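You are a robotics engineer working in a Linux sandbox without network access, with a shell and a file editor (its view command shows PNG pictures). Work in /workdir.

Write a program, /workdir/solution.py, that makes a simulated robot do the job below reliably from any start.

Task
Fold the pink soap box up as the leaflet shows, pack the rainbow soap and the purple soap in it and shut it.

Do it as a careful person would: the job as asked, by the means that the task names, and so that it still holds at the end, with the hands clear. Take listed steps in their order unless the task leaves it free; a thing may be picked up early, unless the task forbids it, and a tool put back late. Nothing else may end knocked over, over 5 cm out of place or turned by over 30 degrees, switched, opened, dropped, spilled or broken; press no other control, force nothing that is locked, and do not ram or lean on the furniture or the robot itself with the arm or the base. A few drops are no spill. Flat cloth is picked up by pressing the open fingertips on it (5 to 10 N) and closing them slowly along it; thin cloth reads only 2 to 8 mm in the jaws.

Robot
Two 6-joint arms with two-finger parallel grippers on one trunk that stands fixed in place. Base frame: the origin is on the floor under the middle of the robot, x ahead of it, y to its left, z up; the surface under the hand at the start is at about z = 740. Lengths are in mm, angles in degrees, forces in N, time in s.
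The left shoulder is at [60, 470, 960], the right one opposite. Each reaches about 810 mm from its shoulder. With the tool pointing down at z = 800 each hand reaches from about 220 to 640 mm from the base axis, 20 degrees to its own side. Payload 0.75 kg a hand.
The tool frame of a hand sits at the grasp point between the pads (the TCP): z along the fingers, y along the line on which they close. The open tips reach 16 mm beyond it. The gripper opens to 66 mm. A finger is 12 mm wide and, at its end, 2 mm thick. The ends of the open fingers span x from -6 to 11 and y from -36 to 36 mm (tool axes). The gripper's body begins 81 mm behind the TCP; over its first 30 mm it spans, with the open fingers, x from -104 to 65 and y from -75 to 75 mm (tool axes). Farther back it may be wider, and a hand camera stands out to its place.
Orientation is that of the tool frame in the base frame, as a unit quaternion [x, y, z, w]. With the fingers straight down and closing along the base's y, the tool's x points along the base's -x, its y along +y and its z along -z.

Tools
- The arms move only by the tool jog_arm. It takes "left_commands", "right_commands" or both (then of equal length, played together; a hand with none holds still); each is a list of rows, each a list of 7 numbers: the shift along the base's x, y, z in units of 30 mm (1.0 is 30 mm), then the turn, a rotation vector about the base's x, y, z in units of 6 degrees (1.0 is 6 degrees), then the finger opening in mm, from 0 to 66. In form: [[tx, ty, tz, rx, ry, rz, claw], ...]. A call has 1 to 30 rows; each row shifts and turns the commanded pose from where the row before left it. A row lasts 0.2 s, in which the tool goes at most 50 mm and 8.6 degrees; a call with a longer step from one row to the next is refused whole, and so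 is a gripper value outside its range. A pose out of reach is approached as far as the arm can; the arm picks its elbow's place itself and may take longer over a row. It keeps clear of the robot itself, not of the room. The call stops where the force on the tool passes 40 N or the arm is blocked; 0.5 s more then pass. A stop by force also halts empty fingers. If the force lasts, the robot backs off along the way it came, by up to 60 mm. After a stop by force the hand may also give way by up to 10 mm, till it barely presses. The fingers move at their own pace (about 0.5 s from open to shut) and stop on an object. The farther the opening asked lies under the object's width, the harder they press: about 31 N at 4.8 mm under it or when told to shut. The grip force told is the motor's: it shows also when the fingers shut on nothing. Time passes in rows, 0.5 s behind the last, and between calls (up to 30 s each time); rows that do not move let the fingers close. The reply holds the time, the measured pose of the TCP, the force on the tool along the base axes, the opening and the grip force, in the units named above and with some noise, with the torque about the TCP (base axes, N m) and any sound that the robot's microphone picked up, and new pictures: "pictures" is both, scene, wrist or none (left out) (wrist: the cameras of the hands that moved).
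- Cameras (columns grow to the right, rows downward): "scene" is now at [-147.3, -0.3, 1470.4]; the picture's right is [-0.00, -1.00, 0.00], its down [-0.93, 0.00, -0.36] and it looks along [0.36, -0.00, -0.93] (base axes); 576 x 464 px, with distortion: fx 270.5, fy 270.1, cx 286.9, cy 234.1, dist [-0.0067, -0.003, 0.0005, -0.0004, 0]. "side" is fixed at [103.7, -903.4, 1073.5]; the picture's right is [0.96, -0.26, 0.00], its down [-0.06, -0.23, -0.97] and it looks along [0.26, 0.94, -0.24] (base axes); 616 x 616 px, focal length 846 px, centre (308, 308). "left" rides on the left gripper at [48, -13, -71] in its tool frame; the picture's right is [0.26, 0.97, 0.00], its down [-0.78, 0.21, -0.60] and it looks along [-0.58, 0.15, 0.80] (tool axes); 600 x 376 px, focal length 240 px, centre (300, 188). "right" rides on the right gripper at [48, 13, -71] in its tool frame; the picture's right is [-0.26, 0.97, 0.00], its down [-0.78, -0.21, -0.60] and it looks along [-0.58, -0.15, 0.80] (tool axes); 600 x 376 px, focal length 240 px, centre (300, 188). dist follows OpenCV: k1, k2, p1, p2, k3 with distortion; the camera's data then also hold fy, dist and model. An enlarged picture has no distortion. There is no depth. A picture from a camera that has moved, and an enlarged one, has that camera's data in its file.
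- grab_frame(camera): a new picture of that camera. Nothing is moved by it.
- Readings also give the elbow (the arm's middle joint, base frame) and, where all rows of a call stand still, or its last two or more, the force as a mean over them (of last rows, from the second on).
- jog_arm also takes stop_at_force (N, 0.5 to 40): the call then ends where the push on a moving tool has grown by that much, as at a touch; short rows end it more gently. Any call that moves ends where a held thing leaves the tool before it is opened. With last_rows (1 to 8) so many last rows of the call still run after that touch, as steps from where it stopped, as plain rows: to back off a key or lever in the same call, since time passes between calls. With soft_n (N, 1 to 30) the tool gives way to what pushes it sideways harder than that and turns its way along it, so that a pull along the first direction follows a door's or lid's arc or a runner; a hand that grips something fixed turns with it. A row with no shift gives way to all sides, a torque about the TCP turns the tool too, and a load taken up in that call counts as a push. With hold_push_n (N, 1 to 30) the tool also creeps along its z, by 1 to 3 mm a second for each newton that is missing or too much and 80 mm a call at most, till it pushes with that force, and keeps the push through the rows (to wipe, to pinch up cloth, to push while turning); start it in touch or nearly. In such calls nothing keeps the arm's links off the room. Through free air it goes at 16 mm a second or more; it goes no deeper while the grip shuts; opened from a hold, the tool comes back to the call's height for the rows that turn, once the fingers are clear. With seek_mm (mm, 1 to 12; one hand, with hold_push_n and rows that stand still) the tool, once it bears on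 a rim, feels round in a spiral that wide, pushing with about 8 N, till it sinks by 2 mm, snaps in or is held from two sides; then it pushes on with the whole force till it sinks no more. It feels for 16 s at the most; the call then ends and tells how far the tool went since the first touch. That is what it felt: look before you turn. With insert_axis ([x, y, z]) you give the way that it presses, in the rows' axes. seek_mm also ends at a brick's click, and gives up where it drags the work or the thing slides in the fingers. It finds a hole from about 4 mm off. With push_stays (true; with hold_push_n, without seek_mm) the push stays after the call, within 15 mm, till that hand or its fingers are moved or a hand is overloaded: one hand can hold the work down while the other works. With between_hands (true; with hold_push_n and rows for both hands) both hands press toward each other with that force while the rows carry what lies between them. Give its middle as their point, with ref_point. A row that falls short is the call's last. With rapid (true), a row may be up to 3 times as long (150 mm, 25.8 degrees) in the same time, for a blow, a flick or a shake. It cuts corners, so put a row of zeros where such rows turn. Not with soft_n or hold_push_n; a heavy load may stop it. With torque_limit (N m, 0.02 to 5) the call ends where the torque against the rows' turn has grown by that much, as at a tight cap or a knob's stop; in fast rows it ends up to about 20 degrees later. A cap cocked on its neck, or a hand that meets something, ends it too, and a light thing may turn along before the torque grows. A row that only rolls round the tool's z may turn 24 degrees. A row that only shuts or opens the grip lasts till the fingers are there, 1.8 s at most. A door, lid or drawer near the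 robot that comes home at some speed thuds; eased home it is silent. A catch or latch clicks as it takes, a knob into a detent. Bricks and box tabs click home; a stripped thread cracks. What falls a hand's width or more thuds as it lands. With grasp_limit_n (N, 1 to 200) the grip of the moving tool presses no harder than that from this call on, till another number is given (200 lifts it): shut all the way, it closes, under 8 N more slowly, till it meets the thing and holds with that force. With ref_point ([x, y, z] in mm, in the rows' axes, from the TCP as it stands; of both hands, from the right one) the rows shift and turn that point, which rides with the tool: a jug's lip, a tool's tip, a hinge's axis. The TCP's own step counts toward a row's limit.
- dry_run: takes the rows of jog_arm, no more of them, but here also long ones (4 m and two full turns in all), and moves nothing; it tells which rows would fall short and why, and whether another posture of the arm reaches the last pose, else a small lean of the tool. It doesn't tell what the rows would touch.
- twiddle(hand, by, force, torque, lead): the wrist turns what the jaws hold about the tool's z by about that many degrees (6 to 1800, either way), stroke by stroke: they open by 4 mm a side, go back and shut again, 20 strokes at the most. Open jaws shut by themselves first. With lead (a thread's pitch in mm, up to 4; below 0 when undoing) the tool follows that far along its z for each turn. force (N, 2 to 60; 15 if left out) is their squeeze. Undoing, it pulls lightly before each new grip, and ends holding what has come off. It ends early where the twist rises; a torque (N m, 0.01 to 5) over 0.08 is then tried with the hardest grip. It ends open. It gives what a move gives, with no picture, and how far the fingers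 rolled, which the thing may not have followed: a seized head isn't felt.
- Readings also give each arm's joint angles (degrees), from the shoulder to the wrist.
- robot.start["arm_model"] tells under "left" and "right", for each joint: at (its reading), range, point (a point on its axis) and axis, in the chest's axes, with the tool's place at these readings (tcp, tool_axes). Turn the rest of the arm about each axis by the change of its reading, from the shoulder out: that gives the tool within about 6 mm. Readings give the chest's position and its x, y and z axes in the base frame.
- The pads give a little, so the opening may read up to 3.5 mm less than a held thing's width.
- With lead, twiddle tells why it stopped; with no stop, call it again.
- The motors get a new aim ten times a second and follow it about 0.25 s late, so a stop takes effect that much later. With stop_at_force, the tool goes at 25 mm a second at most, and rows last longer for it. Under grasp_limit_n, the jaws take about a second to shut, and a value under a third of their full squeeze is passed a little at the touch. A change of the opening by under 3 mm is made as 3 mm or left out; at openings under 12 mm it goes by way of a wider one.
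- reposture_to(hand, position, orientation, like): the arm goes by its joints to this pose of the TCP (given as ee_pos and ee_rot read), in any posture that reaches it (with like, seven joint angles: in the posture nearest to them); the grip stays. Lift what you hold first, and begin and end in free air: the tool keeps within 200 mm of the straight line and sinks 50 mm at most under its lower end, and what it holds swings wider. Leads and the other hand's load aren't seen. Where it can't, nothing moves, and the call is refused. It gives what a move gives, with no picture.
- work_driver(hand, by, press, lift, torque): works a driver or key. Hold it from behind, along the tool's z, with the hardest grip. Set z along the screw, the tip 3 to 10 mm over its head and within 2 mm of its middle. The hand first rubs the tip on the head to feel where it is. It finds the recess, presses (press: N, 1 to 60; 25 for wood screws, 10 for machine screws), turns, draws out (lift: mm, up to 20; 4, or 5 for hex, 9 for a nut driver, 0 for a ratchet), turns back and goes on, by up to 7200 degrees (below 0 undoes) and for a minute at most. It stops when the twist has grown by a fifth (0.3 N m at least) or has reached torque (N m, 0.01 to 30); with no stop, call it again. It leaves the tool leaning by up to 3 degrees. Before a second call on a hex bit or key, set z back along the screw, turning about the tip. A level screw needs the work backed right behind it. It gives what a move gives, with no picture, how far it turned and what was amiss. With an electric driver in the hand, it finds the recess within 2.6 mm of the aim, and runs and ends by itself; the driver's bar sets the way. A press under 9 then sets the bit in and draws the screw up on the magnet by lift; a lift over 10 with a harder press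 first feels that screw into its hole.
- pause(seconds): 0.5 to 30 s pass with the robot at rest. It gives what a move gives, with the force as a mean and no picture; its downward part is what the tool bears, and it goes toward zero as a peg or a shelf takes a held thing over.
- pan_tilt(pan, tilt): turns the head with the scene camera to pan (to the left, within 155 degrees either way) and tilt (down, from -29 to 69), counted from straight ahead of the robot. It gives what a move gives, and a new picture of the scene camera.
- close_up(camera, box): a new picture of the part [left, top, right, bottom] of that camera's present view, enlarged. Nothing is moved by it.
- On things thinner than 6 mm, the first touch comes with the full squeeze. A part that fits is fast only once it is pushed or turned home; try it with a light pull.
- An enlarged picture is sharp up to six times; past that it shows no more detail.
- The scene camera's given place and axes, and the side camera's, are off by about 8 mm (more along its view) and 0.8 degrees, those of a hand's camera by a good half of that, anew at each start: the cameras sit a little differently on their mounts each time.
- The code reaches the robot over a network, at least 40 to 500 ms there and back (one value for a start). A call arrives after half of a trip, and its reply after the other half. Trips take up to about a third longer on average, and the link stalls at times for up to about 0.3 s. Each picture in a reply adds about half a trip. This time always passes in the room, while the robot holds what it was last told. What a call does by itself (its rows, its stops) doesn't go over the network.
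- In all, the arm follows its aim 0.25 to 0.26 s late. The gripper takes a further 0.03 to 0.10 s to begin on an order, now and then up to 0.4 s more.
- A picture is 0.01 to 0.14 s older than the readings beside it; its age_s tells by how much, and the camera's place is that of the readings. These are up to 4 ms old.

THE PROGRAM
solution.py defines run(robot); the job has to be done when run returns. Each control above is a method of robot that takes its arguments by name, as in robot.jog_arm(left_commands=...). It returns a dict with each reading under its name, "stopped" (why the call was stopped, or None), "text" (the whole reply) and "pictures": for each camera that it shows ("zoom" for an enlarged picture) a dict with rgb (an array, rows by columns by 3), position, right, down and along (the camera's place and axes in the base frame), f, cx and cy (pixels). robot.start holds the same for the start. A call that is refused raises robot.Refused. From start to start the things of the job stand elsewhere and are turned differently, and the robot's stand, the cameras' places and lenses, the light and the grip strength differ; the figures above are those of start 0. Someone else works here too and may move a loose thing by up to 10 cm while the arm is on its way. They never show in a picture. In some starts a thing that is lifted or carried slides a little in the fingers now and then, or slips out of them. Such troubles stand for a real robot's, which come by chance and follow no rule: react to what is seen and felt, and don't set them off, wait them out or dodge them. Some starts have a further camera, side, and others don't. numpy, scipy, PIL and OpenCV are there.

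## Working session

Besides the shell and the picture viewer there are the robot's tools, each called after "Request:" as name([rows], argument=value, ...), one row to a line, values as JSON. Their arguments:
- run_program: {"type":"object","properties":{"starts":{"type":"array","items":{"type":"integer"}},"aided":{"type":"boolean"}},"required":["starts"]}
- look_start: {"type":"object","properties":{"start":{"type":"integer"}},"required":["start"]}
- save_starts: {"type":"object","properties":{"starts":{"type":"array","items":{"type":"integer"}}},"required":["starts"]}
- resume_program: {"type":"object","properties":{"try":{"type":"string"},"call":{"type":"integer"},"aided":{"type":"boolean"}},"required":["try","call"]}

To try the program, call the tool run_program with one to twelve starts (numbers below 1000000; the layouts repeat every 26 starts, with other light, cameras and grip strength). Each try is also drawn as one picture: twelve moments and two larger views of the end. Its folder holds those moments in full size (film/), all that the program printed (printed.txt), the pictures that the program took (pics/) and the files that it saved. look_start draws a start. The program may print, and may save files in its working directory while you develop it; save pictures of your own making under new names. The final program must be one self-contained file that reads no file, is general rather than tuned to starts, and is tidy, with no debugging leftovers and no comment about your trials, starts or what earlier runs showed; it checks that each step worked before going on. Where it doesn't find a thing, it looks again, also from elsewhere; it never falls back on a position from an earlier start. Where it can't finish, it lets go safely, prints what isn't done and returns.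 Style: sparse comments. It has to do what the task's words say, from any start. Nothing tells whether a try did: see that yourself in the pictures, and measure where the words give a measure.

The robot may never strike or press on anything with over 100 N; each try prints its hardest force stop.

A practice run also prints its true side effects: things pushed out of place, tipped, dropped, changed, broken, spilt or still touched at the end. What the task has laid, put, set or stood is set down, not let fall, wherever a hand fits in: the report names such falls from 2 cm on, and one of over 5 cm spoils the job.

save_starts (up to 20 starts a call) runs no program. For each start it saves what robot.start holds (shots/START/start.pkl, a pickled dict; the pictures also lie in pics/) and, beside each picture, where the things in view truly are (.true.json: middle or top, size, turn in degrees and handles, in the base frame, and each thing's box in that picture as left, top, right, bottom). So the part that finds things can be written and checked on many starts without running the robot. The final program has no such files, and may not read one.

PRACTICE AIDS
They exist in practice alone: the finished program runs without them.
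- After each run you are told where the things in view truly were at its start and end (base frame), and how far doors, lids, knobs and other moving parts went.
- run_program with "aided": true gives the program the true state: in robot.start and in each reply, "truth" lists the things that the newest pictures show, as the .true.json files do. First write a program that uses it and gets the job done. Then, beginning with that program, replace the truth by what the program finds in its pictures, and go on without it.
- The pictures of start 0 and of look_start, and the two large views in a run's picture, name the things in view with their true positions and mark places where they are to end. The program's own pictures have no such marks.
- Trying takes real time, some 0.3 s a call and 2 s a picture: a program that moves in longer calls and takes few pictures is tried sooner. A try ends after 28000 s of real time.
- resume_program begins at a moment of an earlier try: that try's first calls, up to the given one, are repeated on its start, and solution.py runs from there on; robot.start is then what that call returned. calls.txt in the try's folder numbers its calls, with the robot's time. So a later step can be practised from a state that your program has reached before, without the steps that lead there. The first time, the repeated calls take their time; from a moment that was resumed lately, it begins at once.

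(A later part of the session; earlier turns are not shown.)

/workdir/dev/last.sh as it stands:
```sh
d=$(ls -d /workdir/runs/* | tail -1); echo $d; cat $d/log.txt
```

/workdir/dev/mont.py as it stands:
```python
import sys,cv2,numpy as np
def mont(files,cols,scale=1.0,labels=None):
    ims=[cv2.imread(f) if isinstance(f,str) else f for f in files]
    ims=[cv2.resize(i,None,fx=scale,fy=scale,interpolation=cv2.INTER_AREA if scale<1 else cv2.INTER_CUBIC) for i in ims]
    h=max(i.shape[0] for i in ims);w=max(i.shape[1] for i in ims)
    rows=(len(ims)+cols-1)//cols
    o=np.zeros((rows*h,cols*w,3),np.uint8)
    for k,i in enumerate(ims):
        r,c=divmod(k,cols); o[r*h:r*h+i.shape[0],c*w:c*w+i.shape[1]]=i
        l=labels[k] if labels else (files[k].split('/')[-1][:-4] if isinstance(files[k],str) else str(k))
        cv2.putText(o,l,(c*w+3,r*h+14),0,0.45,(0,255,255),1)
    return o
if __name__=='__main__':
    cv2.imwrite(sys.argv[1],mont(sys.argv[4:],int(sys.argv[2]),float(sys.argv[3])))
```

Request:
resume_program(try="054_start9", call=356, aided=true)

```text
start 9: the program ran to its end; ended at 764 s after 86 calls; force stops 0; side effects: none; picture: runs/059_start9/film.png
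truly, at the start (base frame, mm): pink soap box middle [322.0, 53.0, 741.0], turned -87.0 degrees; rainbow soap middle [406.0, -261.0, 758.0], turned -165.0 degrees; pink soap box inside top [323.0, 53.0, 743.0], turned -87.0 degrees; purple soap middle [424.0, -355.0, 758.0], turned -172.0 degrees; soap board middle [415.0, -308.0, 743.0], turned -169.0 degrees; pink soap box right front ear middle [256.0, -54.0, 741.0], turned to 0.0 degrees (shut 90.0, open 0.0); pink soap box front wall middle [252.0, 50.0, 741.0], turned to -0.0 degrees (shut 90.0, open 0.0); pink soap box right side middle [326.0, -52.0, 741.0], turned to 0.0 degrees (shut 90.0, open 0.0); pink soap box wall top middle [231.0, 49.0, 741.0], turned to -0.0 degrees (shut 90.0, open 0.0); pink soap box inner wall middle [210.0, 48.0, 741.0], turned to -0.0 degrees (shut 90.0, open 0.0); pink soap box right back ear middle [395.0, -48.0, 741.0], turned to 0.0 degrees (shut 90.0, open 0.0); pink soap box back wall middle [391.0, 56.0, 741.0], turned to -0.0 degrees (shut 90.0, open 0.0); pink soap box left front ear middle [247.0, 154.0, 741.0], turned to 0.0 degrees (shut 90.0, open 0.0); pink soap box left side middle [317.0, 158.0, 741.0], turned to 0.0 degrees (shut 90.0, open 0.0); pink soap box right lid wing middle [462.0, -36.0, 741.0], turned to 0.0 degrees (shut 90.0, open 0.0); pink soap box lid middle [456.0, 59.0, 741.0], turned to -0.0 degrees (shut 90.0, open 0.0)
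truly, at the end (base frame, mm): pink soap box middle [348.0, 64.0, 741.0], turned -25.0 degrees; rainbow soap middle [316.0, 79.0, 755.0], turned -115.0 degrees; pink soap box inside top [349.0, 66.0, 743.0], turned -25.0 degrees; purple soap middle [377.0, 52.0, 755.0], turned -114.0 degrees; pink soap box lid middle [351.0, 71.0, 774.0], turned to 97.4 degrees (shut 90.0, open 0.0); pink soap box wall top middle [327.0, 20.0, 778.0], turned to 79.9 degrees (shut 90.0, open 0.0); pink soap box front wall middle [326.0, 18.0, 760.0], turned to 89.2 degrees (shut 90.0, open 0.0); pink soap box inner wall middle [329.0, 24.0, 761.0], turned to 98.7 degrees (shut 90.0, open 0.0); pink soap box lid flap middle [331.0, 28.0, 758.0], turned to 81.6 degrees (shut 90.0, open 0.0); pink soap box back wall middle [370.0, 112.0, 760.0], turned to 86.4 degrees (shut 90.0, open 0.0); pink soap box left lid wing middle [276.0, 104.0, 762.0], turned to 92.5 degrees (shut 90.0, open 0.0); pink soap box right side middle [426.0, 28.0, 760.0], turned to 90.1 degrees (shut 90.0, open 0.0); pink soap box left back ear middle [309.0, 136.0, 759.0], turned to 89.8 degrees (shut 90.0, open 0.0); pink soap box left side middle [269.0, 101.0, 760.0], turned to 90.1 degrees (shut 90.0, open 0.0); soap board middle [415.0, -308.0, 743.0], turned -169.0 degrees; soap box leaflet middle [716.0, -66.0, 873.0], turned -94.0 degrees
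truly, parts that move: pink soap box right front ear turns from 90 (shut) to 0 (open) degrees: 0 at the start, 0 to 89.4 on the way, 89.4 at the end; pink soap box front wall turns from 90 (shut) to 0 (open) degrees: -0 at the start, -0 to 90.3 on the way, 89.2 at the end; pink soap box right side turns from 90 (shut) to 0 (open) degrees: 0 at the start, 0 to 90.1 on the way, 90.1 at the end; pink soap box wall top turns from 90 (shut) to 0 (open) degrees: -0 at the start, -0 to 79.9 on the way, 79.9 at the end; pink soap box inner wall turns from 90 (shut) to 0 (open) degrees: -0 at the start, -0 to 98.9 on the way, 98.7 at the end; pink soap box right back ear turns from 90 (shut) to 0 (open) degrees: 0 at the start, 0 to 91.4 on the way, 89.8 at the end; pink soap box back wall turns from 90 (shut) to 0 (open) degrees: -0 at the start, -0 to 90.8 on the way, 86.4 at the end; pink soap box left front ear turns from 90 (shut) to 0 (open) degrees: 0 at the start, 0 to 90.9 on the way, 89.4 at the end
```

```bash
cd /workdir && sh dev/last.sh | cut -c1-190 | tail -70;  ls $(ls -d runs/* | tail -1)/pics | grep zoom.png
```

```text
/workdir/runs/059_start9
#361  T {LS:87.9 LFE:89.4 LBE:85.7 WT:79.8 IW:98.9 FW:89.2 BW:4.2 LLW:93.6 RFE:89.4 RBE:85.6 LID:5.6 RS:87.9} [345.0 56.0 741.0 -24.0 0]
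#363  T {LF:62.9 RLW:95.7} [345.0 56.0 741.0 -24.0 0]
#365  T {} [345.0 56.0 741.0 -24.0 0]
#369 lifted T {} [345.0 56.0 741.0 -24.0 0]
#369 [-1.1  6.9 -0.9]
#371 above T {} [345.0 56.0 741.0 -24.0 0]
#371 [[rainbow soap [-35.8  -0.6  73. ] -90.0] [purple soap [ 239.3 -343.3   18. ] -148.0]]
#371 [0.9 6.7 2.3] [ 1.3 -1.7  0.5]
#373 down T {} [345.0 57.0 741.0 -24.0 0]
#373 [[rainbow soap [-34.9  -0.2  15. ] -90.0] [purple soap [ 239.7 -344.2   18. ] -148.0]]
#373 [1.4 1.  3.1] [0.7 0.  5.3]
#375 off T {} [345.0 57.0 741.0 -24.0 0]
#375 [[rainbow soap [-34.9  -0.2  15. ] -90.0] [purple soap [ 239.7 -344.2   18. ] -148.0]]
#379 lifted T {} [345.0 57.0 741.0 -24.0 0]
#379 [-1.6  7.8 -0.8]
#381 above T {} [345.0 57.0 741.0 -24.0 0]
#381 [[rainbow soap [-34.9  -0.2  15. ] -90.0] [purple soap [31.8 -0.1 72. ] -90.0]]
#381 [-0.1  6.8  2.9] [-0.9 -0.2 -0.3]
#383 down T {} [345.0 57.0 741.0 -24.0 0]
#383 [[rainbow soap [-34.9  -0.2  15. ] -90.0] [purple soap [31.   1.7 15. ] -89.0]]
#383 [-1.3  2.7  3.2] [-0.5  0.8  5.3]
#385 off T {} [345.0 57.0 741.0 -24.0 0]
#385 [[rainbow soap [-34.9  -0.2  15. ] -90.0] [purple soap [31.   1.7 15. ] -89.0]]
#386  T {} [345.0 57.0 741.0 -24.0 0]
#389 checkpoint ready t 680.2
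#390 held T {} [345.0 57.0 741.0 -24.0 0]
#390 [[rainbow soap [-34.9  -0.2  15. ] -90.0] [purple soap [31.   1.7 15. ] -89.0]]
#393 in T {} [345.0 57.0 741.0 -24.0 0]
#400 up T {LID:30.0 BW:88.4 LBE:89.3 RBE:89.3} [344.0 56.0 741.0 -24.0 0]
#403 stop L [-0.3 -4.  -0. ] [-3.8  2.   0.7] R [  0.5 -57.4  23.4] [ -1.2 -10.9   2.7] []
#404  T {LID:28.0 BW:90.7} [345.0 57.0 742.0 -24.0 0]
#405 [88 45 36 42] L [-2.3 -4.2 -1.3] [-5.4  3.1  4.3] R [  0.5 -57.   23.7] [-0.8 -8.   2.1] []
#406  T {LID:45.1} [345.0 57.0 741.0 -24.0 0]
#407 [86 60 38 45] L [-1.9 -0.1 -4.4] [2.4 0.7 3.9] R [  0.4 -56.7  23.7] [ 0.8 -8.2  2. ] []
#408  T {LID:57.0 LBE:90.2 RBE:90.2} [345.0 58.0 741.0 -24.0 0]
#409 [84 73 40 45] L [-2.2 -0.6 -2.2] [-9.   5.7  8.7] R [  0.4 -56.9  21.6] [-0.3 -5.6  0.1] []
#410  T {LID:66.1} [346.0 57.0 741.0 -24.0 0]
#410 checkpoint stop t 713.6
#412 raised L [-1.9 -1.7 -5. ] [-5.4  2.5  3.8] R [  0.5 -61.8  45.7] [ 0.7 -1.6 -4.5] []
#413  T {LID:69.8} [346.0 57.0 741.0 -24.0 0]
#414 -52 L [-1.4 -1.8 -5.1] [-4.8  3.4  5.4] R [  0.4 -56.6  41.5] [ -1.4 -11.6  -0.1] []
#415  T {LF:73.3} [347.0 57.0 741.0 -24.0 0]
#416 -47 L [-1.1 -1.6 -5.4] [-0.2  4.6  7.6] R [  1.  -50.1  38.9] [ -0.5 -18.4   3.8] []
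#417  T {LF:88.6 FW:90.2 LFE:90.9} [347.0 57.0 741.0 -24.0 0]
#418 -42 L [-1.2 -4.2 -5.5] [0.5 4.1 5.5] R [  1.5 -40.2  39.3] [ -0.2 -13.6   0.8] []
#419  T {LF:107.4 LID:73.3 FW:89.2 BW:89.3 LFE:89.4} [347.0 58.0 741.0 -24.0 0]
#420 -39 L [-1.4 -4.4 -5.7] [-0.2  4.7  4.1] R [  1.4 -37.8  37.5] [ -0.6 -13.7   1.4] []
#421  T {LF:106.5 LID:78.5 BW:84.9 LBE:88.9 RBE:88.9} [347.0 58.0 741.0 -24.0 0]
#422 checkpoint pushed t 721.0
#423 [84 78 40 45] L [ -4.6  -2.7 -10.3] [-1.2  4.3  6. ] R [  0.3 -36.8  36.1] [ -1.  -13.9  -0.9] []
#424  T {LID:88.0 LF:98.8} [347.0 62.0 741.0 -25.0 0]
#425 [85 82 40 45] L [ -5.1  -1.  -10.1] [-3.5  4.8  8.9] R [  0.2 -37.1  35.7] [ -0.5 -14.   -0.2] []
#426  T {LID:91.7 LF:88.0} [347.0 63.0 741.0 -25.0 0]
#427 [86 85 40 45] L [ -4.3  -1.5 -10.4] [-0.8  2.1  6.9] R [  0.3 -36.   36.2] [-0.4 -8.4  2. ] []
#428  T {LID:94.0 LF:85.2 BW:86.8 LLW:92.5 LBE:91.0 RBE:91.0 LS:88.9 RS:88.9} [347.0 64.0 741.0 -25.0 0]
#430 R off L [ -3.9   0.  -12. ] [-1.9 -2.7  5.2] R [  0.3 -55.3  24.7] [-0.7 -8.4  1.9] []
#431  T {LID:96.0 LF:83.0 LBE:89.9 RBE:89.9} [348.0 64.0 741.0 -25.0 0]
#432 [89 93 40 45] L [ 0.4  1.3 -4.1] [-2.9  0.2 16.3] R [  0.2 -54.8  24.8] [-0.  -6.6  2.1] []
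#433  T {LID:97.0 RBE:91.3 LBE:91.3 RS:90.0 LS:90.0} [348.0 64.0 741.0 -25.0 0]
#433 checkpoint down t 730.6
#436 10 L [-1.4  0.5 -1.3] [ 5.6 -1.1 -4.5] R [   0.2 -124.6   99. ] [ 0.   6.4 -2.9] []
#437  T {LF:81.6 LBE:89.8 RBE:89.8} [348.0 64.0 741.0 -25.0 0]
#438 90 L [-0.4  0.5  0.6] [-2.2  0.8 -3.6] R [   0.2 -125.2   98.7] [ 1.   5.1 -3.6] []
#439  T {} [348.0 64.0 741.0 -25.0 0]
#441 later T {} [348.0 64.0 741.0 -25.0 0]
#441 {LID:97.4 WT:79.9 FW:89.2 IW:98.7 LF:81.6 BW:86.4 LLW:92.5 RBE:89.8 RS:90.1 LBE:89.8 LS:90.1}
463_zoom.png
474_zoom.png
482_zoom.png
496_zoom.png
```

```bash
cd /workdir && python3 dev/mont.py dev/m.png 2 0.8 runs/059_start9/pics/482_zoom.png runs/059_start9/pics/496_zoom.png; ls start0/pics; ls pics dev/*.png
```

```text
000_left.json
000_left.png
000_right.json
000_right.png
000_scene.json
000_scene.png
000_side.json
000_side.png
dev/m.png

pics:
```

View /workdir/dev/m.png

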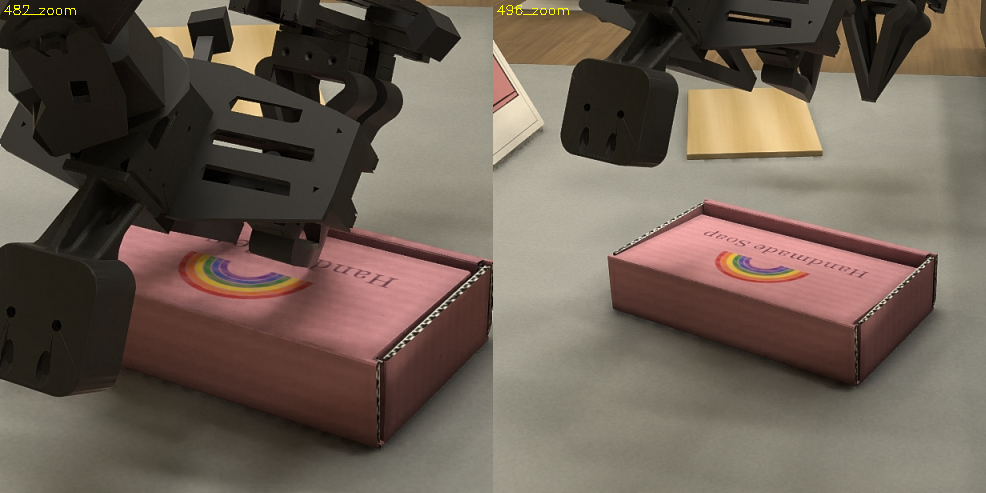

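```bash
cd /workdir && cp dev/x23.py dev/shut_ok.py && cat dev/lay2.py dev/mont.py && python3 - <<'E'
from PIL import Image
import glob
ims=[Image.open(glob.glob(f'shots/{s}/**/*scene.png',recursive=True)[0]).crop((110,20,470,250)) for s in (1,4,6,12,13,15,16,19,20,22,25,42)]
m=Image.new('RGB',(360*4,230*3))
for i,im in enumerate(ims):m.paste(im,(i%4*360,i//4*230))
m.save('dev/m.png')
E
```

```text
exec(open('/workdir/dev/geo.py').read())
import json
def truth(s):
    T={}
    for f in glob.glob(f'/workdir/shots/{s}/pics/*.true.json'):
        d=json.load(open(f))
        for x in (d['things'] if isinstance(d,dict) else d): T[x['name']]=x
    return T
if __name__=='__main__':
  ims=[]
  for s in range(26):
    st=pickle.load(open(f'shots/{s}/start.pkl','rb'));v=View(st['pictures']['scene'])
    x,y=np.meshgrid(np.arange(720,100,-3.3),np.arange(480,-480,-3.3),indexing='ij')
    uv=v.project(np.stack([x,y,np.full_like(x,742)],-1)).astype(np.float32)
    im=cv2.remap(v.rgb,uv[...,0],uv[...,1],cv2.INTER_LINEAR)[...,::-1].copy()
    cv2.putText(im,str(s),(3,16),0,.6,(0,255,255),2)
    cv2.line(im,(145,0),(145,190),(0,255,0),1);cv2.line(im,(0,97),(290,97),(0,255,0),1)
    ims.append(im)
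  ims+= [ims[0]*0]*4
  cv2.imwrite('dev/m.png',np.vstack([np.hstack(ims[k:k+5]) for k in range(0,30,5)]))
import sys,cv2,numpy as np
def mont(files,cols,scale=1.0,labels=None):
    ims=[cv2.imread(f) if isinstance(f,str) else f for f in files]
    ims=[cv2.resize(i,None,fx=scale,fy=scale,interpolation=cv2.INTER_AREA if scale<1 else cv2.INTER_CUBIC) for i in ims]
    h=max(i.shape[0] for i in ims);w=max(i.shape[1] for i in ims)
    rows=(len(ims)+cols-1)//cols
    o=np.zeros((rows*h,cols*w,3),np.uint8)
    for k,i in enumerate(ims):
        r,c=divmod(k,cols); o[r*h:r*h+i.shape[0],c*w:c*w+i.shape[1]]=i
        l=labels[k] if labels else (files[k].split('/')[-1][:-4] if isinstance(files[k],str) else str(k))
        cv2.putText(o,l,(c*w+3,r*h+14),0,0.45,(0,255,255),1)
    return o
if __name__=='__main__':
    cv2.imwrite(sys.argv[1],mont(sys.argv[4:],int(sys.argv[2]),float(sys.argv[3])))
```

View /workdir/dev/m.png

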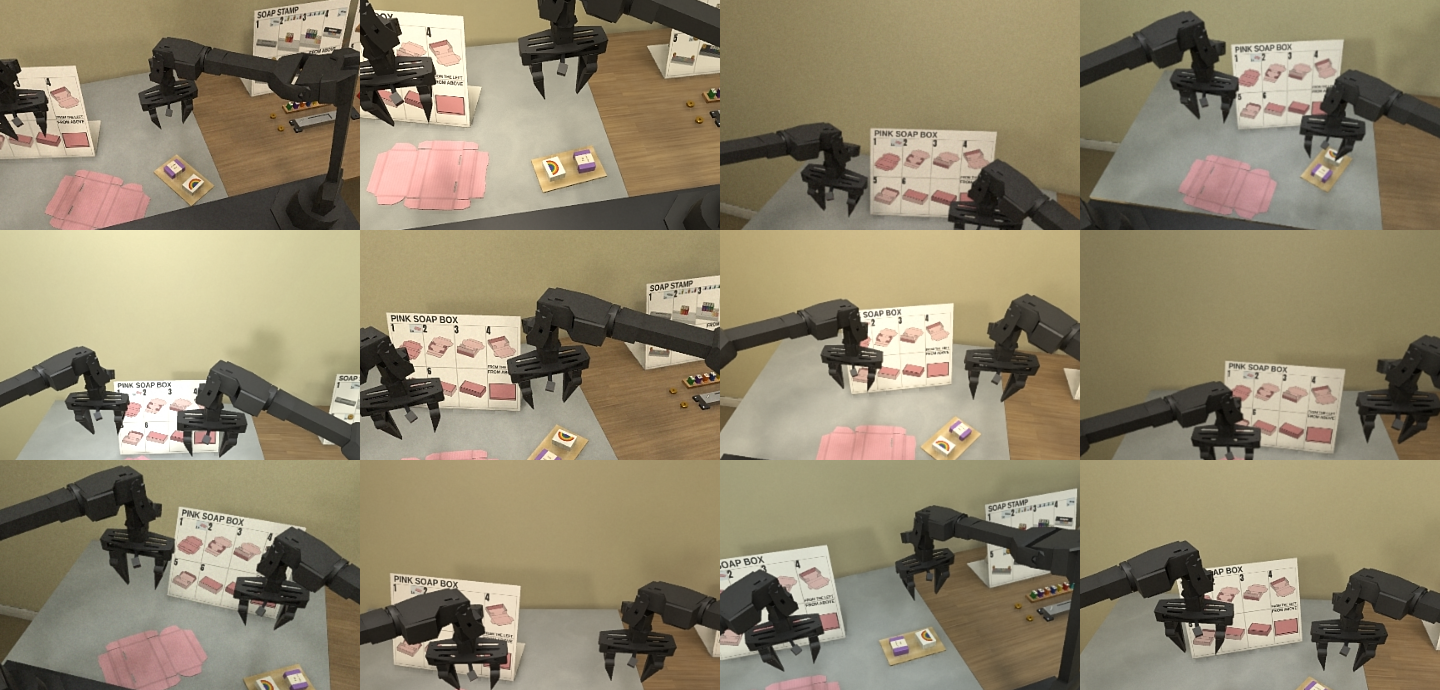

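```bash
cd /workdir; ls -la . src dev | head -150; wc -l src/*.py
```

```text
.:
total 92
drwxr-xr-x  8 agent agent  4096 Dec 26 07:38 .
drwxr-xr-x 22 root  root   4096 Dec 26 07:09 ..
drwxr-xr-x  2 agent agent  4096 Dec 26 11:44 dev
drwxr-xr-x  2 agent agent  4096 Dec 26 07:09 pics
drwxr-xr-x 60 agent agent  4096 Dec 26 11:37 runs
drwxr-xr-x 32 agent agent  4096 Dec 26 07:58 shots
-rw-r--r--  1 agent agent 59168 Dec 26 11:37 solution.py
drwxr-xr-x  2 agent agent  4096 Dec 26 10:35 src
drwxr-xr-x  3 agent agent  4096 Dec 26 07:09 start0

dev:
total 1560
drwxr-xr-x 2 agent agent    4096 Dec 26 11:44 .
drwxr-xr-x 8 agent agent    4096 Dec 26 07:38 ..
-rw-r--r-- 1 agent agent    1198 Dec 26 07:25 a3.py
-rw-r--r-- 1 agent agent     645 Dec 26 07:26 a3b.py
-rw-r--r-- 1 agent agent    1415 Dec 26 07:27 a4.py
-rw-r--r-- 1 agent agent    1985 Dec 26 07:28 a5.py
-rw-r--r-- 1 agent agent    1849 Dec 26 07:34 a6.py
-rw-r--r-- 1 agent agent    2569 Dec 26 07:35 a7.py
-rw-r--r-- 1 agent agent     508 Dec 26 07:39 build.py
-rw-r--r-- 1 agent agent    1106 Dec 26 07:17 e1.py
-rw-r--r-- 1 agent agent    1405 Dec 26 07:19 e2.py
-rw-r--r-- 1 agent agent    1547 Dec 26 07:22 e3.py
-rw-r--r-- 1 agent agent    1270 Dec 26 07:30 e4.py
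-rw-r--r-- 1 agent agent     908 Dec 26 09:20 g1.py
-rw-r--r-- 1 agent agent    2695 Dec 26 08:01 geo.py
-rw-r--r-- 1 agent agent    4297 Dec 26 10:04 harness.py
-rw-r--r-- 1 agent agent      62 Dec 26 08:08 last.sh
-rw-r--r-- 1 agent agent     885 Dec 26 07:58 lay.py
-rw-r--r-- 1 agent agent     904 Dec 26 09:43 lay2.py
-rw-r--r-- 1 agent agent    3866 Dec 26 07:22 lib0.py
-rw-r--r-- 1 agent agent    8608 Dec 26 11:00 lid.py
-rw-r--r-- 1 agent agent 1348915 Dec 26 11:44 m.png
-rw-r--r-- 1 agent agent     792 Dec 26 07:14 mont.py
-rw-r--r-- 1 agent agent     875 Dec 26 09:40 pinch.py
-rw-r--r-- 1 agent agent    3410 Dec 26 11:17 pre.py
-rw-r--r-- 1 agent agent     637 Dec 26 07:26 rect.py
-rw-r--r-- 1 agent agent    3111 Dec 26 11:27 shut.py
-rw-r--r-- 1 agent agent    4804 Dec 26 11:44 shut_ok.py
-rw-r--r-- 1 agent agent     744 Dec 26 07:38 t_find.py
-rw-r--r-- 1 agent agent     716 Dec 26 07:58 tv.py
-rw-r--r-- 1 agent agent    4066 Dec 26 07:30 vis0.py
-rw-r--r-- 1 agent agent     983 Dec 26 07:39 x1.py
-rw-r--r-- 1 agent agent    1355 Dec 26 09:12 x10.py
-rw-r--r-- 1 agent agent    1750 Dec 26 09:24 x11.py
-rw-r--r-- 1 agent agent    1272 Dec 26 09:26 x12.py
-rw-r--r-- 1 agent agent    2135 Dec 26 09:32 x13.py
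-rw-r--r-- 1 agent agent    1078 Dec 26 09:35 x14.py
-rw-r--r-- 1 agent agent    2895 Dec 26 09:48 x15.py
-rw-r--r-- 1 agent agent    1049 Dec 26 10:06 x16.py
-rw-r--r-- 1 agent agent    1041 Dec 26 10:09 x17.py
-rw-r--r-- 1 agent agent    2729 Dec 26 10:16 x18.py
-rw-r--r-- 1 agent agent    1542 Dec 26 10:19 x19.py
-rw-r--r-- 1 agent agent    1784 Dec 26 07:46 x2.py
-rw-r--r-- 1 agent agent    4006 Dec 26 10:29 x20.py
-rw-r--r-- 1 agent agent    9198 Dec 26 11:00 x21.py
-rw-r--r-- 1 agent agent    4050 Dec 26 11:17 x22.py
-rw-r--r-- 1 agent agent    4804 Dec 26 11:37 x23.py
-rw-r--r-- 1 agent agent    1942 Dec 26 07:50 x3.py
-rw-r--r-- 1 agent agent     626 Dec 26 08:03 x4.py
-rw-r--r-- 1 agent agent     840 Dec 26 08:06 x5.py
-rw-r--r-- 1 agent agent    1925 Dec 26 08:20 x6.py
-rw-r--r-- 1 agent agent     877 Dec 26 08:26 x7.py
-rw-r--r-- 1 agent agent     228 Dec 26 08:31 x8.py
-rw-r--r-- 1 agent agent     917 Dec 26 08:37 x9.py

src:
total 52
drwxr-xr-x 2 agent agent  4096 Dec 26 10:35 .
drwxr-xr-x 8 agent agent  4096 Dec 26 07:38 ..
-rw-r--r-- 1 agent agent 14465 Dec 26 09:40 a_core.py
-rw-r--r-- 1 agent agent  9111 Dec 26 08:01 b_vision.py
-rw-r--r-- 1 agent agent  3686 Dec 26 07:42 c_calib.py
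-rw-r--r-- 1 agent agent  9189 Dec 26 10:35 e_job.py
  349 src/a_core.py
  174 src/b_vision.py
   83 src/c_calib.py
  162 src/e_job.py
  768 total
```

```bash
cd /workdir; cat src/a_core.py
```

```text
"""Folds the pink mailer box, packs both soaps and shuts the lid."""
from contextlib import suppress

import cv2
import numpy as np
from scipy.optimize import least_squares
from scipy.spatial.transform import Rotation

TABLE = 740.0
UP = np.array([0.0, 0.0, 1.0])
TIP = np.array([2.7, 0.0, 16.0])  # middle between the finger ends, tool frame


class Failed(Exception):
    pass


class Slipped(Failed):
    pass


def vec(*v):
    return np.array(v, float)


def unit(v):
    return np.asarray(v, float) / np.linalg.norm(v)


def cross(a, b):
    return vec(a[1] * b[2] - a[2] * b[1], a[2] * b[0] - a[0] * b[2], a[0] * b[1] - a[1] * b[0])


def exp3(w):
    return cv2.Rodrigues(np.asarray(w, float))[0]


def log3(R):
    v = vec(R[2, 1] - R[1, 2], R[0, 2] - R[2, 0], R[1, 0] - R[0, 1]) / 2
    s, c = np.linalg.norm(v), (np.trace(R) - 1) / 2
    if c < -0.99:
        return Rotation.from_matrix(R).as_rotvec()
    return v if s < 1e-9 else v * np.arctan2(s, c) / s


def turn(axis, degrees):
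    return exp3(unit(axis) * np.radians(degrees))


def wrap(degrees):
    return (degrees + 180) % 360 - 180


def sind(a):
    return np.sin(np.radians(a))


def cosd(a):
    return np.cos(np.radians(a))


class Pose:
    def __init__(self, p, R=np.eye(3)):
        self.p, self.R = np.array(p, float), R

    def __mul__(self, other):
        return Pose(self.p + self.R @ other.p, self.R @ other.R)

    def __call__(self, points):
        return np.asarray(points, float) @ self.R.T + self.p

    def inv(self):
        return Pose(-self.R.T @ self.p, self.R.T)

    def shifted(self, *d):
        return Pose(self.p + np.ravel(d), self.R)

    def to(self, other):
        return np.r_[other.p - self.p, log3(other.R @ self.R.T)]

    def step(self, d):
        return Pose(self.p + d[:3], exp3(d[3:]) @ self.R)

    def swung(self, point, axis, degrees):
        R = turn(axis, degrees)
        return Pose(point + R @ (self.p - point), R @ self.R)

    @property
    def yaw(self):
        return np.degrees(np.arctan2(self.R[1, 0], self.R[0, 0]))


def flat_pose(x, y, yaw):
    return Pose([x, y, TABLE], turn(UP, yaw))


def aim(heading, lean, roll=0.0):
    """Tool axes for fingers that lean from straight down toward a heading.

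    At roll 0 the jaws close crosswise to the heading, with the camera below the fingers.
    """
    return turn(UP, heading) @ turn((0, 1, 0), 180 - lean) @ turn(UP, roll)


class Arm:
    """Kinematics, calibration and friction feed-forward of one arm. Poses are those of the finger ends."""

    JOINTS = [0, 1, 3, 4, 5, 6]
    BAND = np.radians([0.2, 0.55, 0.45, 0.15, 0.18, 0.15])
    BAND_PER_NM = np.radians([0, 0.075, 0, 0, 0, 0])
    SAG_PER_NM = np.radians([0, 0.17, 0.085, 0, 0, 0])
    STIFFNESS = vec(140, 260, 230, 60, 60, 30)
    # joint zeros, link lag, link sag (degrees), camera shift (mm), camera turn (degrees)
    CAL_MEAN = np.r_[np.zeros(6), -0.05, -0.15, -0.15, -0.12, -0.05, -0.1, np.zeros(8)]
    CAL_SD = np.r_[1, 1, 1, 2.5, 2.5, 2.5, np.full(6, 0.05), 0.06, 0.15, np.full(3, 4.0), np.full(3, 0.35)]

    def __init__(self, start, name):
        model, chest = start["arm_model"][name], np.array(start["chest position"])
        self.name, self.sign = name, 1 if name == "left" else -1
        self.zero = np.radians(model["at"])[self.JOINTS]
        self.limits = np.radians(model["range"])[self.JOINTS]
        self.points = np.array(model["point"])[self.JOINTS] + chest
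        self.axes = np.array([unit(model["axis"][j]) for j in self.JOINTS])
        axes = Rotation.from_matrix(np.array(model["tool_axes"]).T).as_matrix()
        self.home = Pose(model["tcp"] + chest, axes)
        self.cal = self.CAL_MEAN.copy()
        self.side = np.zeros(6)
        self.read(start)
        self.claw = 66.0
        self.trim = np.zeros(18)  # offset of the command, friction band, local rest
        self.trim_cov = np.diag(np.radians([0] * 6 + [0.1, 0.2, 0.1] + [0.06] * 9) ** 2)
        self.restart(self.q - self.SAG_PER_NM * self.gravity(self.q))

    def read(self, reply):
        get = lambda key: np.array(reply[f"{self.name}_{key}"], float)
        tcp = Pose(get("ee_pos"), Rotation.from_quat(get("ee_rot")).as_matrix())
        self.q = self.ik(tcp, np.radians(get("joint angles"))[self.JOINTS])[0]
        self.force, self.width = get("ft_force"), float(get("gripper_width"))

    def restart(self, commanded):
        """Begins anew from a guess at the commanded angles; the filter finds what is off."""
        self.goal, self.load, self.strain = self.q.copy(), np.zeros(3), np.zeros(6)
        self.sent = self.fk(commanded)[0]
        self.trim[:6] = self.trim_cov[:6] = self.trim_cov[:, :6] = 0
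        self.trim_cov[:6, :6] = np.diag(np.r_[2, 2, 6, np.radians([0.7] * 3)] ** 2)

    def fk(self, q):
        R, t, axes, points = np.eye(3), np.zeros(3), [], []
        for axis, point, angle in zip(self.axes, self.points, q - self.zero):
            axes.append(R @ axis)
            points.append(R @ point + t)
            R = R @ exp3(axis * angle)
            t = points[-1] - R @ point
        return Pose(t, R) * self.home, np.array(axes), np.array(points)

    def jacobian(self, q, offset=np.zeros(3)):
        tcp, axes, points = self.fk(q)
        return tcp, np.r_[np.cross(axes, tcp(offset) - points).T, axes.T]

    def ik(self, tcp, q):
        weight = vec(1, 1, 1, 200, 200, 200)
        for _ in range(40):
            now, J = self.jacobian(q)
            error, J = now.to(tcp) * weight, J * weight[:, None]
            if np.linalg.norm(error) < 0.02:
                break
            d = np.linalg.solve(J.T @ J + 4 * np.eye(6), J.T @ error)
            q = np.clip(q + d * min(1, 0.3 / np.abs(d).max()), *self.limits.T)
        return q, np.linalg.norm(error)

    def gravity(self, q):
        tcp, axes, p = self.fk(q)
        fore = 0.9 * (p[2] + p[4]) / 2 + 0.3 * p[5] + 0.7 * tcp((0, 0, -100))
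        moments = fore + 0.8 * (p[1] + p[2]) / 2 - 2.7 * p[1], fore - 1.9 * p[2]
        return vec(0, *[-0.0098 * axes[j + 1] @ cross(m, UP) for j, m in enumerate(moments)], 0, 0, 0)

    def slack(self, gravity, side, cal):
        sag = vec(0, cal[12] * (gravity[1] - 7.5), cal[13] * (gravity[2] - 4), 0, 0, 0)
        return np.radians(cal[:6] + cal[6:12] * side + sag)

    def true_tcp(self, q, side, cal):
        return self.fk(q + self.slack(self.gravity(q), side, cal))[0]

    @property
    def pose(self):
        return self.true_tcp(self.q, self.side, self.cal) * Pose(TIP)

    @property
    def target(self):
        return self.true_tcp(self.goal, self.side, self.cal) * Pose(TIP)

    def camera(self, mount, q=None, side=None, cal=None):
        q, side, cal = (self.q, self.side, self.cal) if q is None else (q, side, cal)
        return self.true_tcp(q, side, cal) * mount.step(np.r_[cal[14:17], np.radians(cal[17:])])

    def trim_matrix(self, q, side):
        tcp, J = self.jacobian(q)
        weight = vec(1, 1, 1, 200, 200, 200)
        J = J * weight[:, None]
        inverse = np.linalg.solve(J.T @ J + 400 * np.eye(6), J.T) * weight
        return np.c_[inverse[:, :3], inverse[:, 3:] @ tcp.R, np.diag(side), np.eye(6)]

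    def motor_aim(self, q, side, load):
        g = self.gravity(q)
        push = self.jacobian(q, TIP)[1][:3].T @ load / 1000 / self.STIFFNESS
        band = self.BAND + self.BAND_PER_NM * np.abs(g)
        return q + band * side - self.SAG_PER_NM * g + push + self.strain + self.trim_matrix(q, side) @ self.trim

    def learn(self, moved):
        """After a move through free air, what is left of the error trims the feed-forward."""
        drift = np.radians(0.1) * min(1.0, np.abs(moved).max() / 0.3 + 0.2)
        self.trim_cov[12:, 12:] += np.eye(6) * drift ** 2
        sliding = np.abs(self.side) > 0.99
        if sliding.any():
            H = self.trim_matrix(self.goal, self.side)[sliding]
            gain = self.trim_cov @ H.T @ np.linalg.inv(H @ self.trim_cov @ H.T + np.eye(len(H)) * np.radians(0.07) ** 2)
            self.trim += gain @ np.clip((self.goal - self.q)[sliding], -0.03, 0.03)
            self.trim_cov -= gain @ H @ self.trim_cov

    def absorb(self, limit):
        """What the joints lag behind under a load is kept as a lead of the command, up to a force."""
        strain = self.strain + self.goal - self.q
        J = self.jacobian(self.q, TIP)[1][:3]
        force = np.linalg.solve(J @ (J / self.STIFFNESS).T / 1000, J @ strain)
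        self.strain, self.goal = strain * min(1, limit / (np.linalg.norm(force) + 1e-6)), self.q.copy()
        return np.linalg.norm(force)

    def trace(self, poses, speed):
        """Link angles along straight lines through the poses."""
        now, path = self.target, []
        q = self.goal + self.slack(self.gravity(self.goal), self.side, self.cal)
        for pose in poses:
            d = now.to(pose)
            n = int(np.ceil(max(np.linalg.norm(d[:3]) / speed, np.linalg.norm(d[3:]) / min(0.1, speed / 90), 1e-3)))
            for k in range(1, n + 1):
                q, miss = self.ik(now.step(d * k / n) * Pose(-TIP), q)
                if miss > 3:
                    raise Failed(f"the {self.name} hand can't reach {pose.p.round()}")
                path.append(q)
            now = pose
        return path

    def solve(self, pose):
        """Joint angles for a pose in the usual posture, or None."""
        heading = np.arctan2(*(pose.p - self.points[0])[1::-1]) * self.axes[0][2]
        for roll in (0, 2, -2):
            q, miss = self.ik(pose * Pose(-TIP), vec(heading, 0.5, 1, 0, 1.2, roll))
            if miss < 1 and q[4] > 0.15 and abs(q[3]) < 2.6:
                return q
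        return None

    def route(self, pose):
        """Poses along a straight line, with the wrist turning the way that its joints allow."""
        end, start = self.solve(pose), self.target.p
        if end is None:
            raise Failed(f"the {self.name} hand can't reach {pose.p.round()}")
        parts = np.linspace(0, 1, int(np.abs(end - self.goal).max() / 0.4) + 2)[1:-1]
        return [Pose(start + k * (pose.p - start), self.fk(self.goal + k * (end - self.goal))[0].R) for k in parts] + [pose]

    def stay(self, count, claw=None, load=None):
        return self.rows([self.target] * count, claw=claw, load=load)

    def row(self, q):
        tcp = self.fk(q)[0]
        d, self.sent = self.sent.to(tcp), tcp
        n = int(max(np.linalg.norm(d[:3]) / 48, np.degrees(np.linalg.norm(d[3:])) / 8.4)) + 1
        return [[*map(float, d[:3] / 30 / n), *map(float, np.degrees(d[3:]) / 6 / n), float(self.claw)]] * n

    def rows(self, poses, speed=10.0, claw=None, load=None):
        """Rows through the poses. Speed is in mm a row; load is the force to exert by the end."""
        rows, path = [], self.trace(poses, speed)
        link = self.goal + self.slack(self.gravity(self.goal), self.side, self.cal)
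        load0, load1 = self.load, self.load if load is None else np.array(load, float)
        self.claw = self.claw if claw is None else claw
        relax = 0 if load is None else self.strain / len(path)
        for k, q in enumerate(path):
            side = np.clip(self.side + (q - link) / np.radians(0.05), -1, 1)
            # Joints that turn back are first taken across their dead band.
            if np.abs(side - self.side)[:3].max() > 1 and np.abs(q - link).max() < 0.04:
                here = link - self.slack(self.gravity(self.goal), side, self.cal)
                rows += self.row(self.motor_aim(here, side, self.load))
            self.side, link = side, q
            self.load, self.strain = load0 + (load1 - load0) * (k + 1) / len(path), self.strain - relax
            self.goal = q - self.slack(self.gravity(self.goal), side, self.cal)
            rows += self.row(self.motor_aim(self.goal, side, self.load))
        return rows


class Rig:
    def __init__(self, robot):
        self.robot = robot
        self.left, self.right = Arm(robot.start, "left"), Arm(robot.start, "right")
        self.arms = self.left, self.right

    @staticmethod
    def pad(rows):
        length = max(map(len, rows.values()))
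        for arm, own in rows.items():
            own += [[0.0] * 6 + [float(arm.claw)]] * (length - len(own))
        return length

    def send(self, rows, **options):
        for k in range(0, self.pad(rows), 30):
            reply = self.robot.jog_arm(**{f"{arm.name}_commands": own[k:k + 30] for arm, own in rows.items()}, **options)
            for arm in self.arms:
                arm.read(reply)
            if reply["stopped"]:
                for arm in rows:
                    arm.restart(arm.q)
                LOG("STOP", reply["stopped"][:110])  #DEV
                raise (Slipped if "left the tool" in reply["stopped"] else Failed)(reply["stopped"])
        return reply

    def move(self, arm, *poses, speed=25.0, claw=None, load=None, free=False):
        """Free tells that nothing is touched, so that the move may trim the feed-forward."""
        before = arm.goal
        reply = self.send({arm: arm.rows(poses or [arm.target], speed, claw, load)})
        if free:
            arm.learn(arm.goal - before)
        return reply

    def travel(self, arm, pose, *then, claw=None):
        self.move(arm, *arm.route(pose), *then, speed=35, claw=claw, free=True)

    def move_both(self, left, right, speed=25.0, claw=None, load=None, free=False):
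        """Both hands pass the poses of their equally long lists in step."""
        before, rows = [arm.goal for arm in self.arms], {arm: [] for arm in self.arms}
        for poses in zip(left, right):
            for arm, pose in zip(self.arms, poses):
                rows[arm] += arm.rows([pose], speed, claw, load)
            self.pad(rows)
        self.send(rows)
        for arm, goal in zip(self.arms if free else [], before):
            arm.learn(arm.goal - goal)

    def servo(self, arm, pose, limit=10, claw=None, tolerance=1.5, tries=3):
        """Goes to a pose against a load that isn't known. Gives the distance that is left."""
        for _ in range(tries):
            force = arm.absorb(limit)
            with suppress(Slipped):
                self.move(arm, pose, speed=5, claw=claw)
            miss = np.linalg.norm(arm.pose.p - pose.p)
            self.servoed = force, _  #DEV
            if miss < tolerance:
                break
        return miss

    def grab(self, camera):
        return View(self.robot.grab_frame(camera=camera)["pictures"][camera])
```

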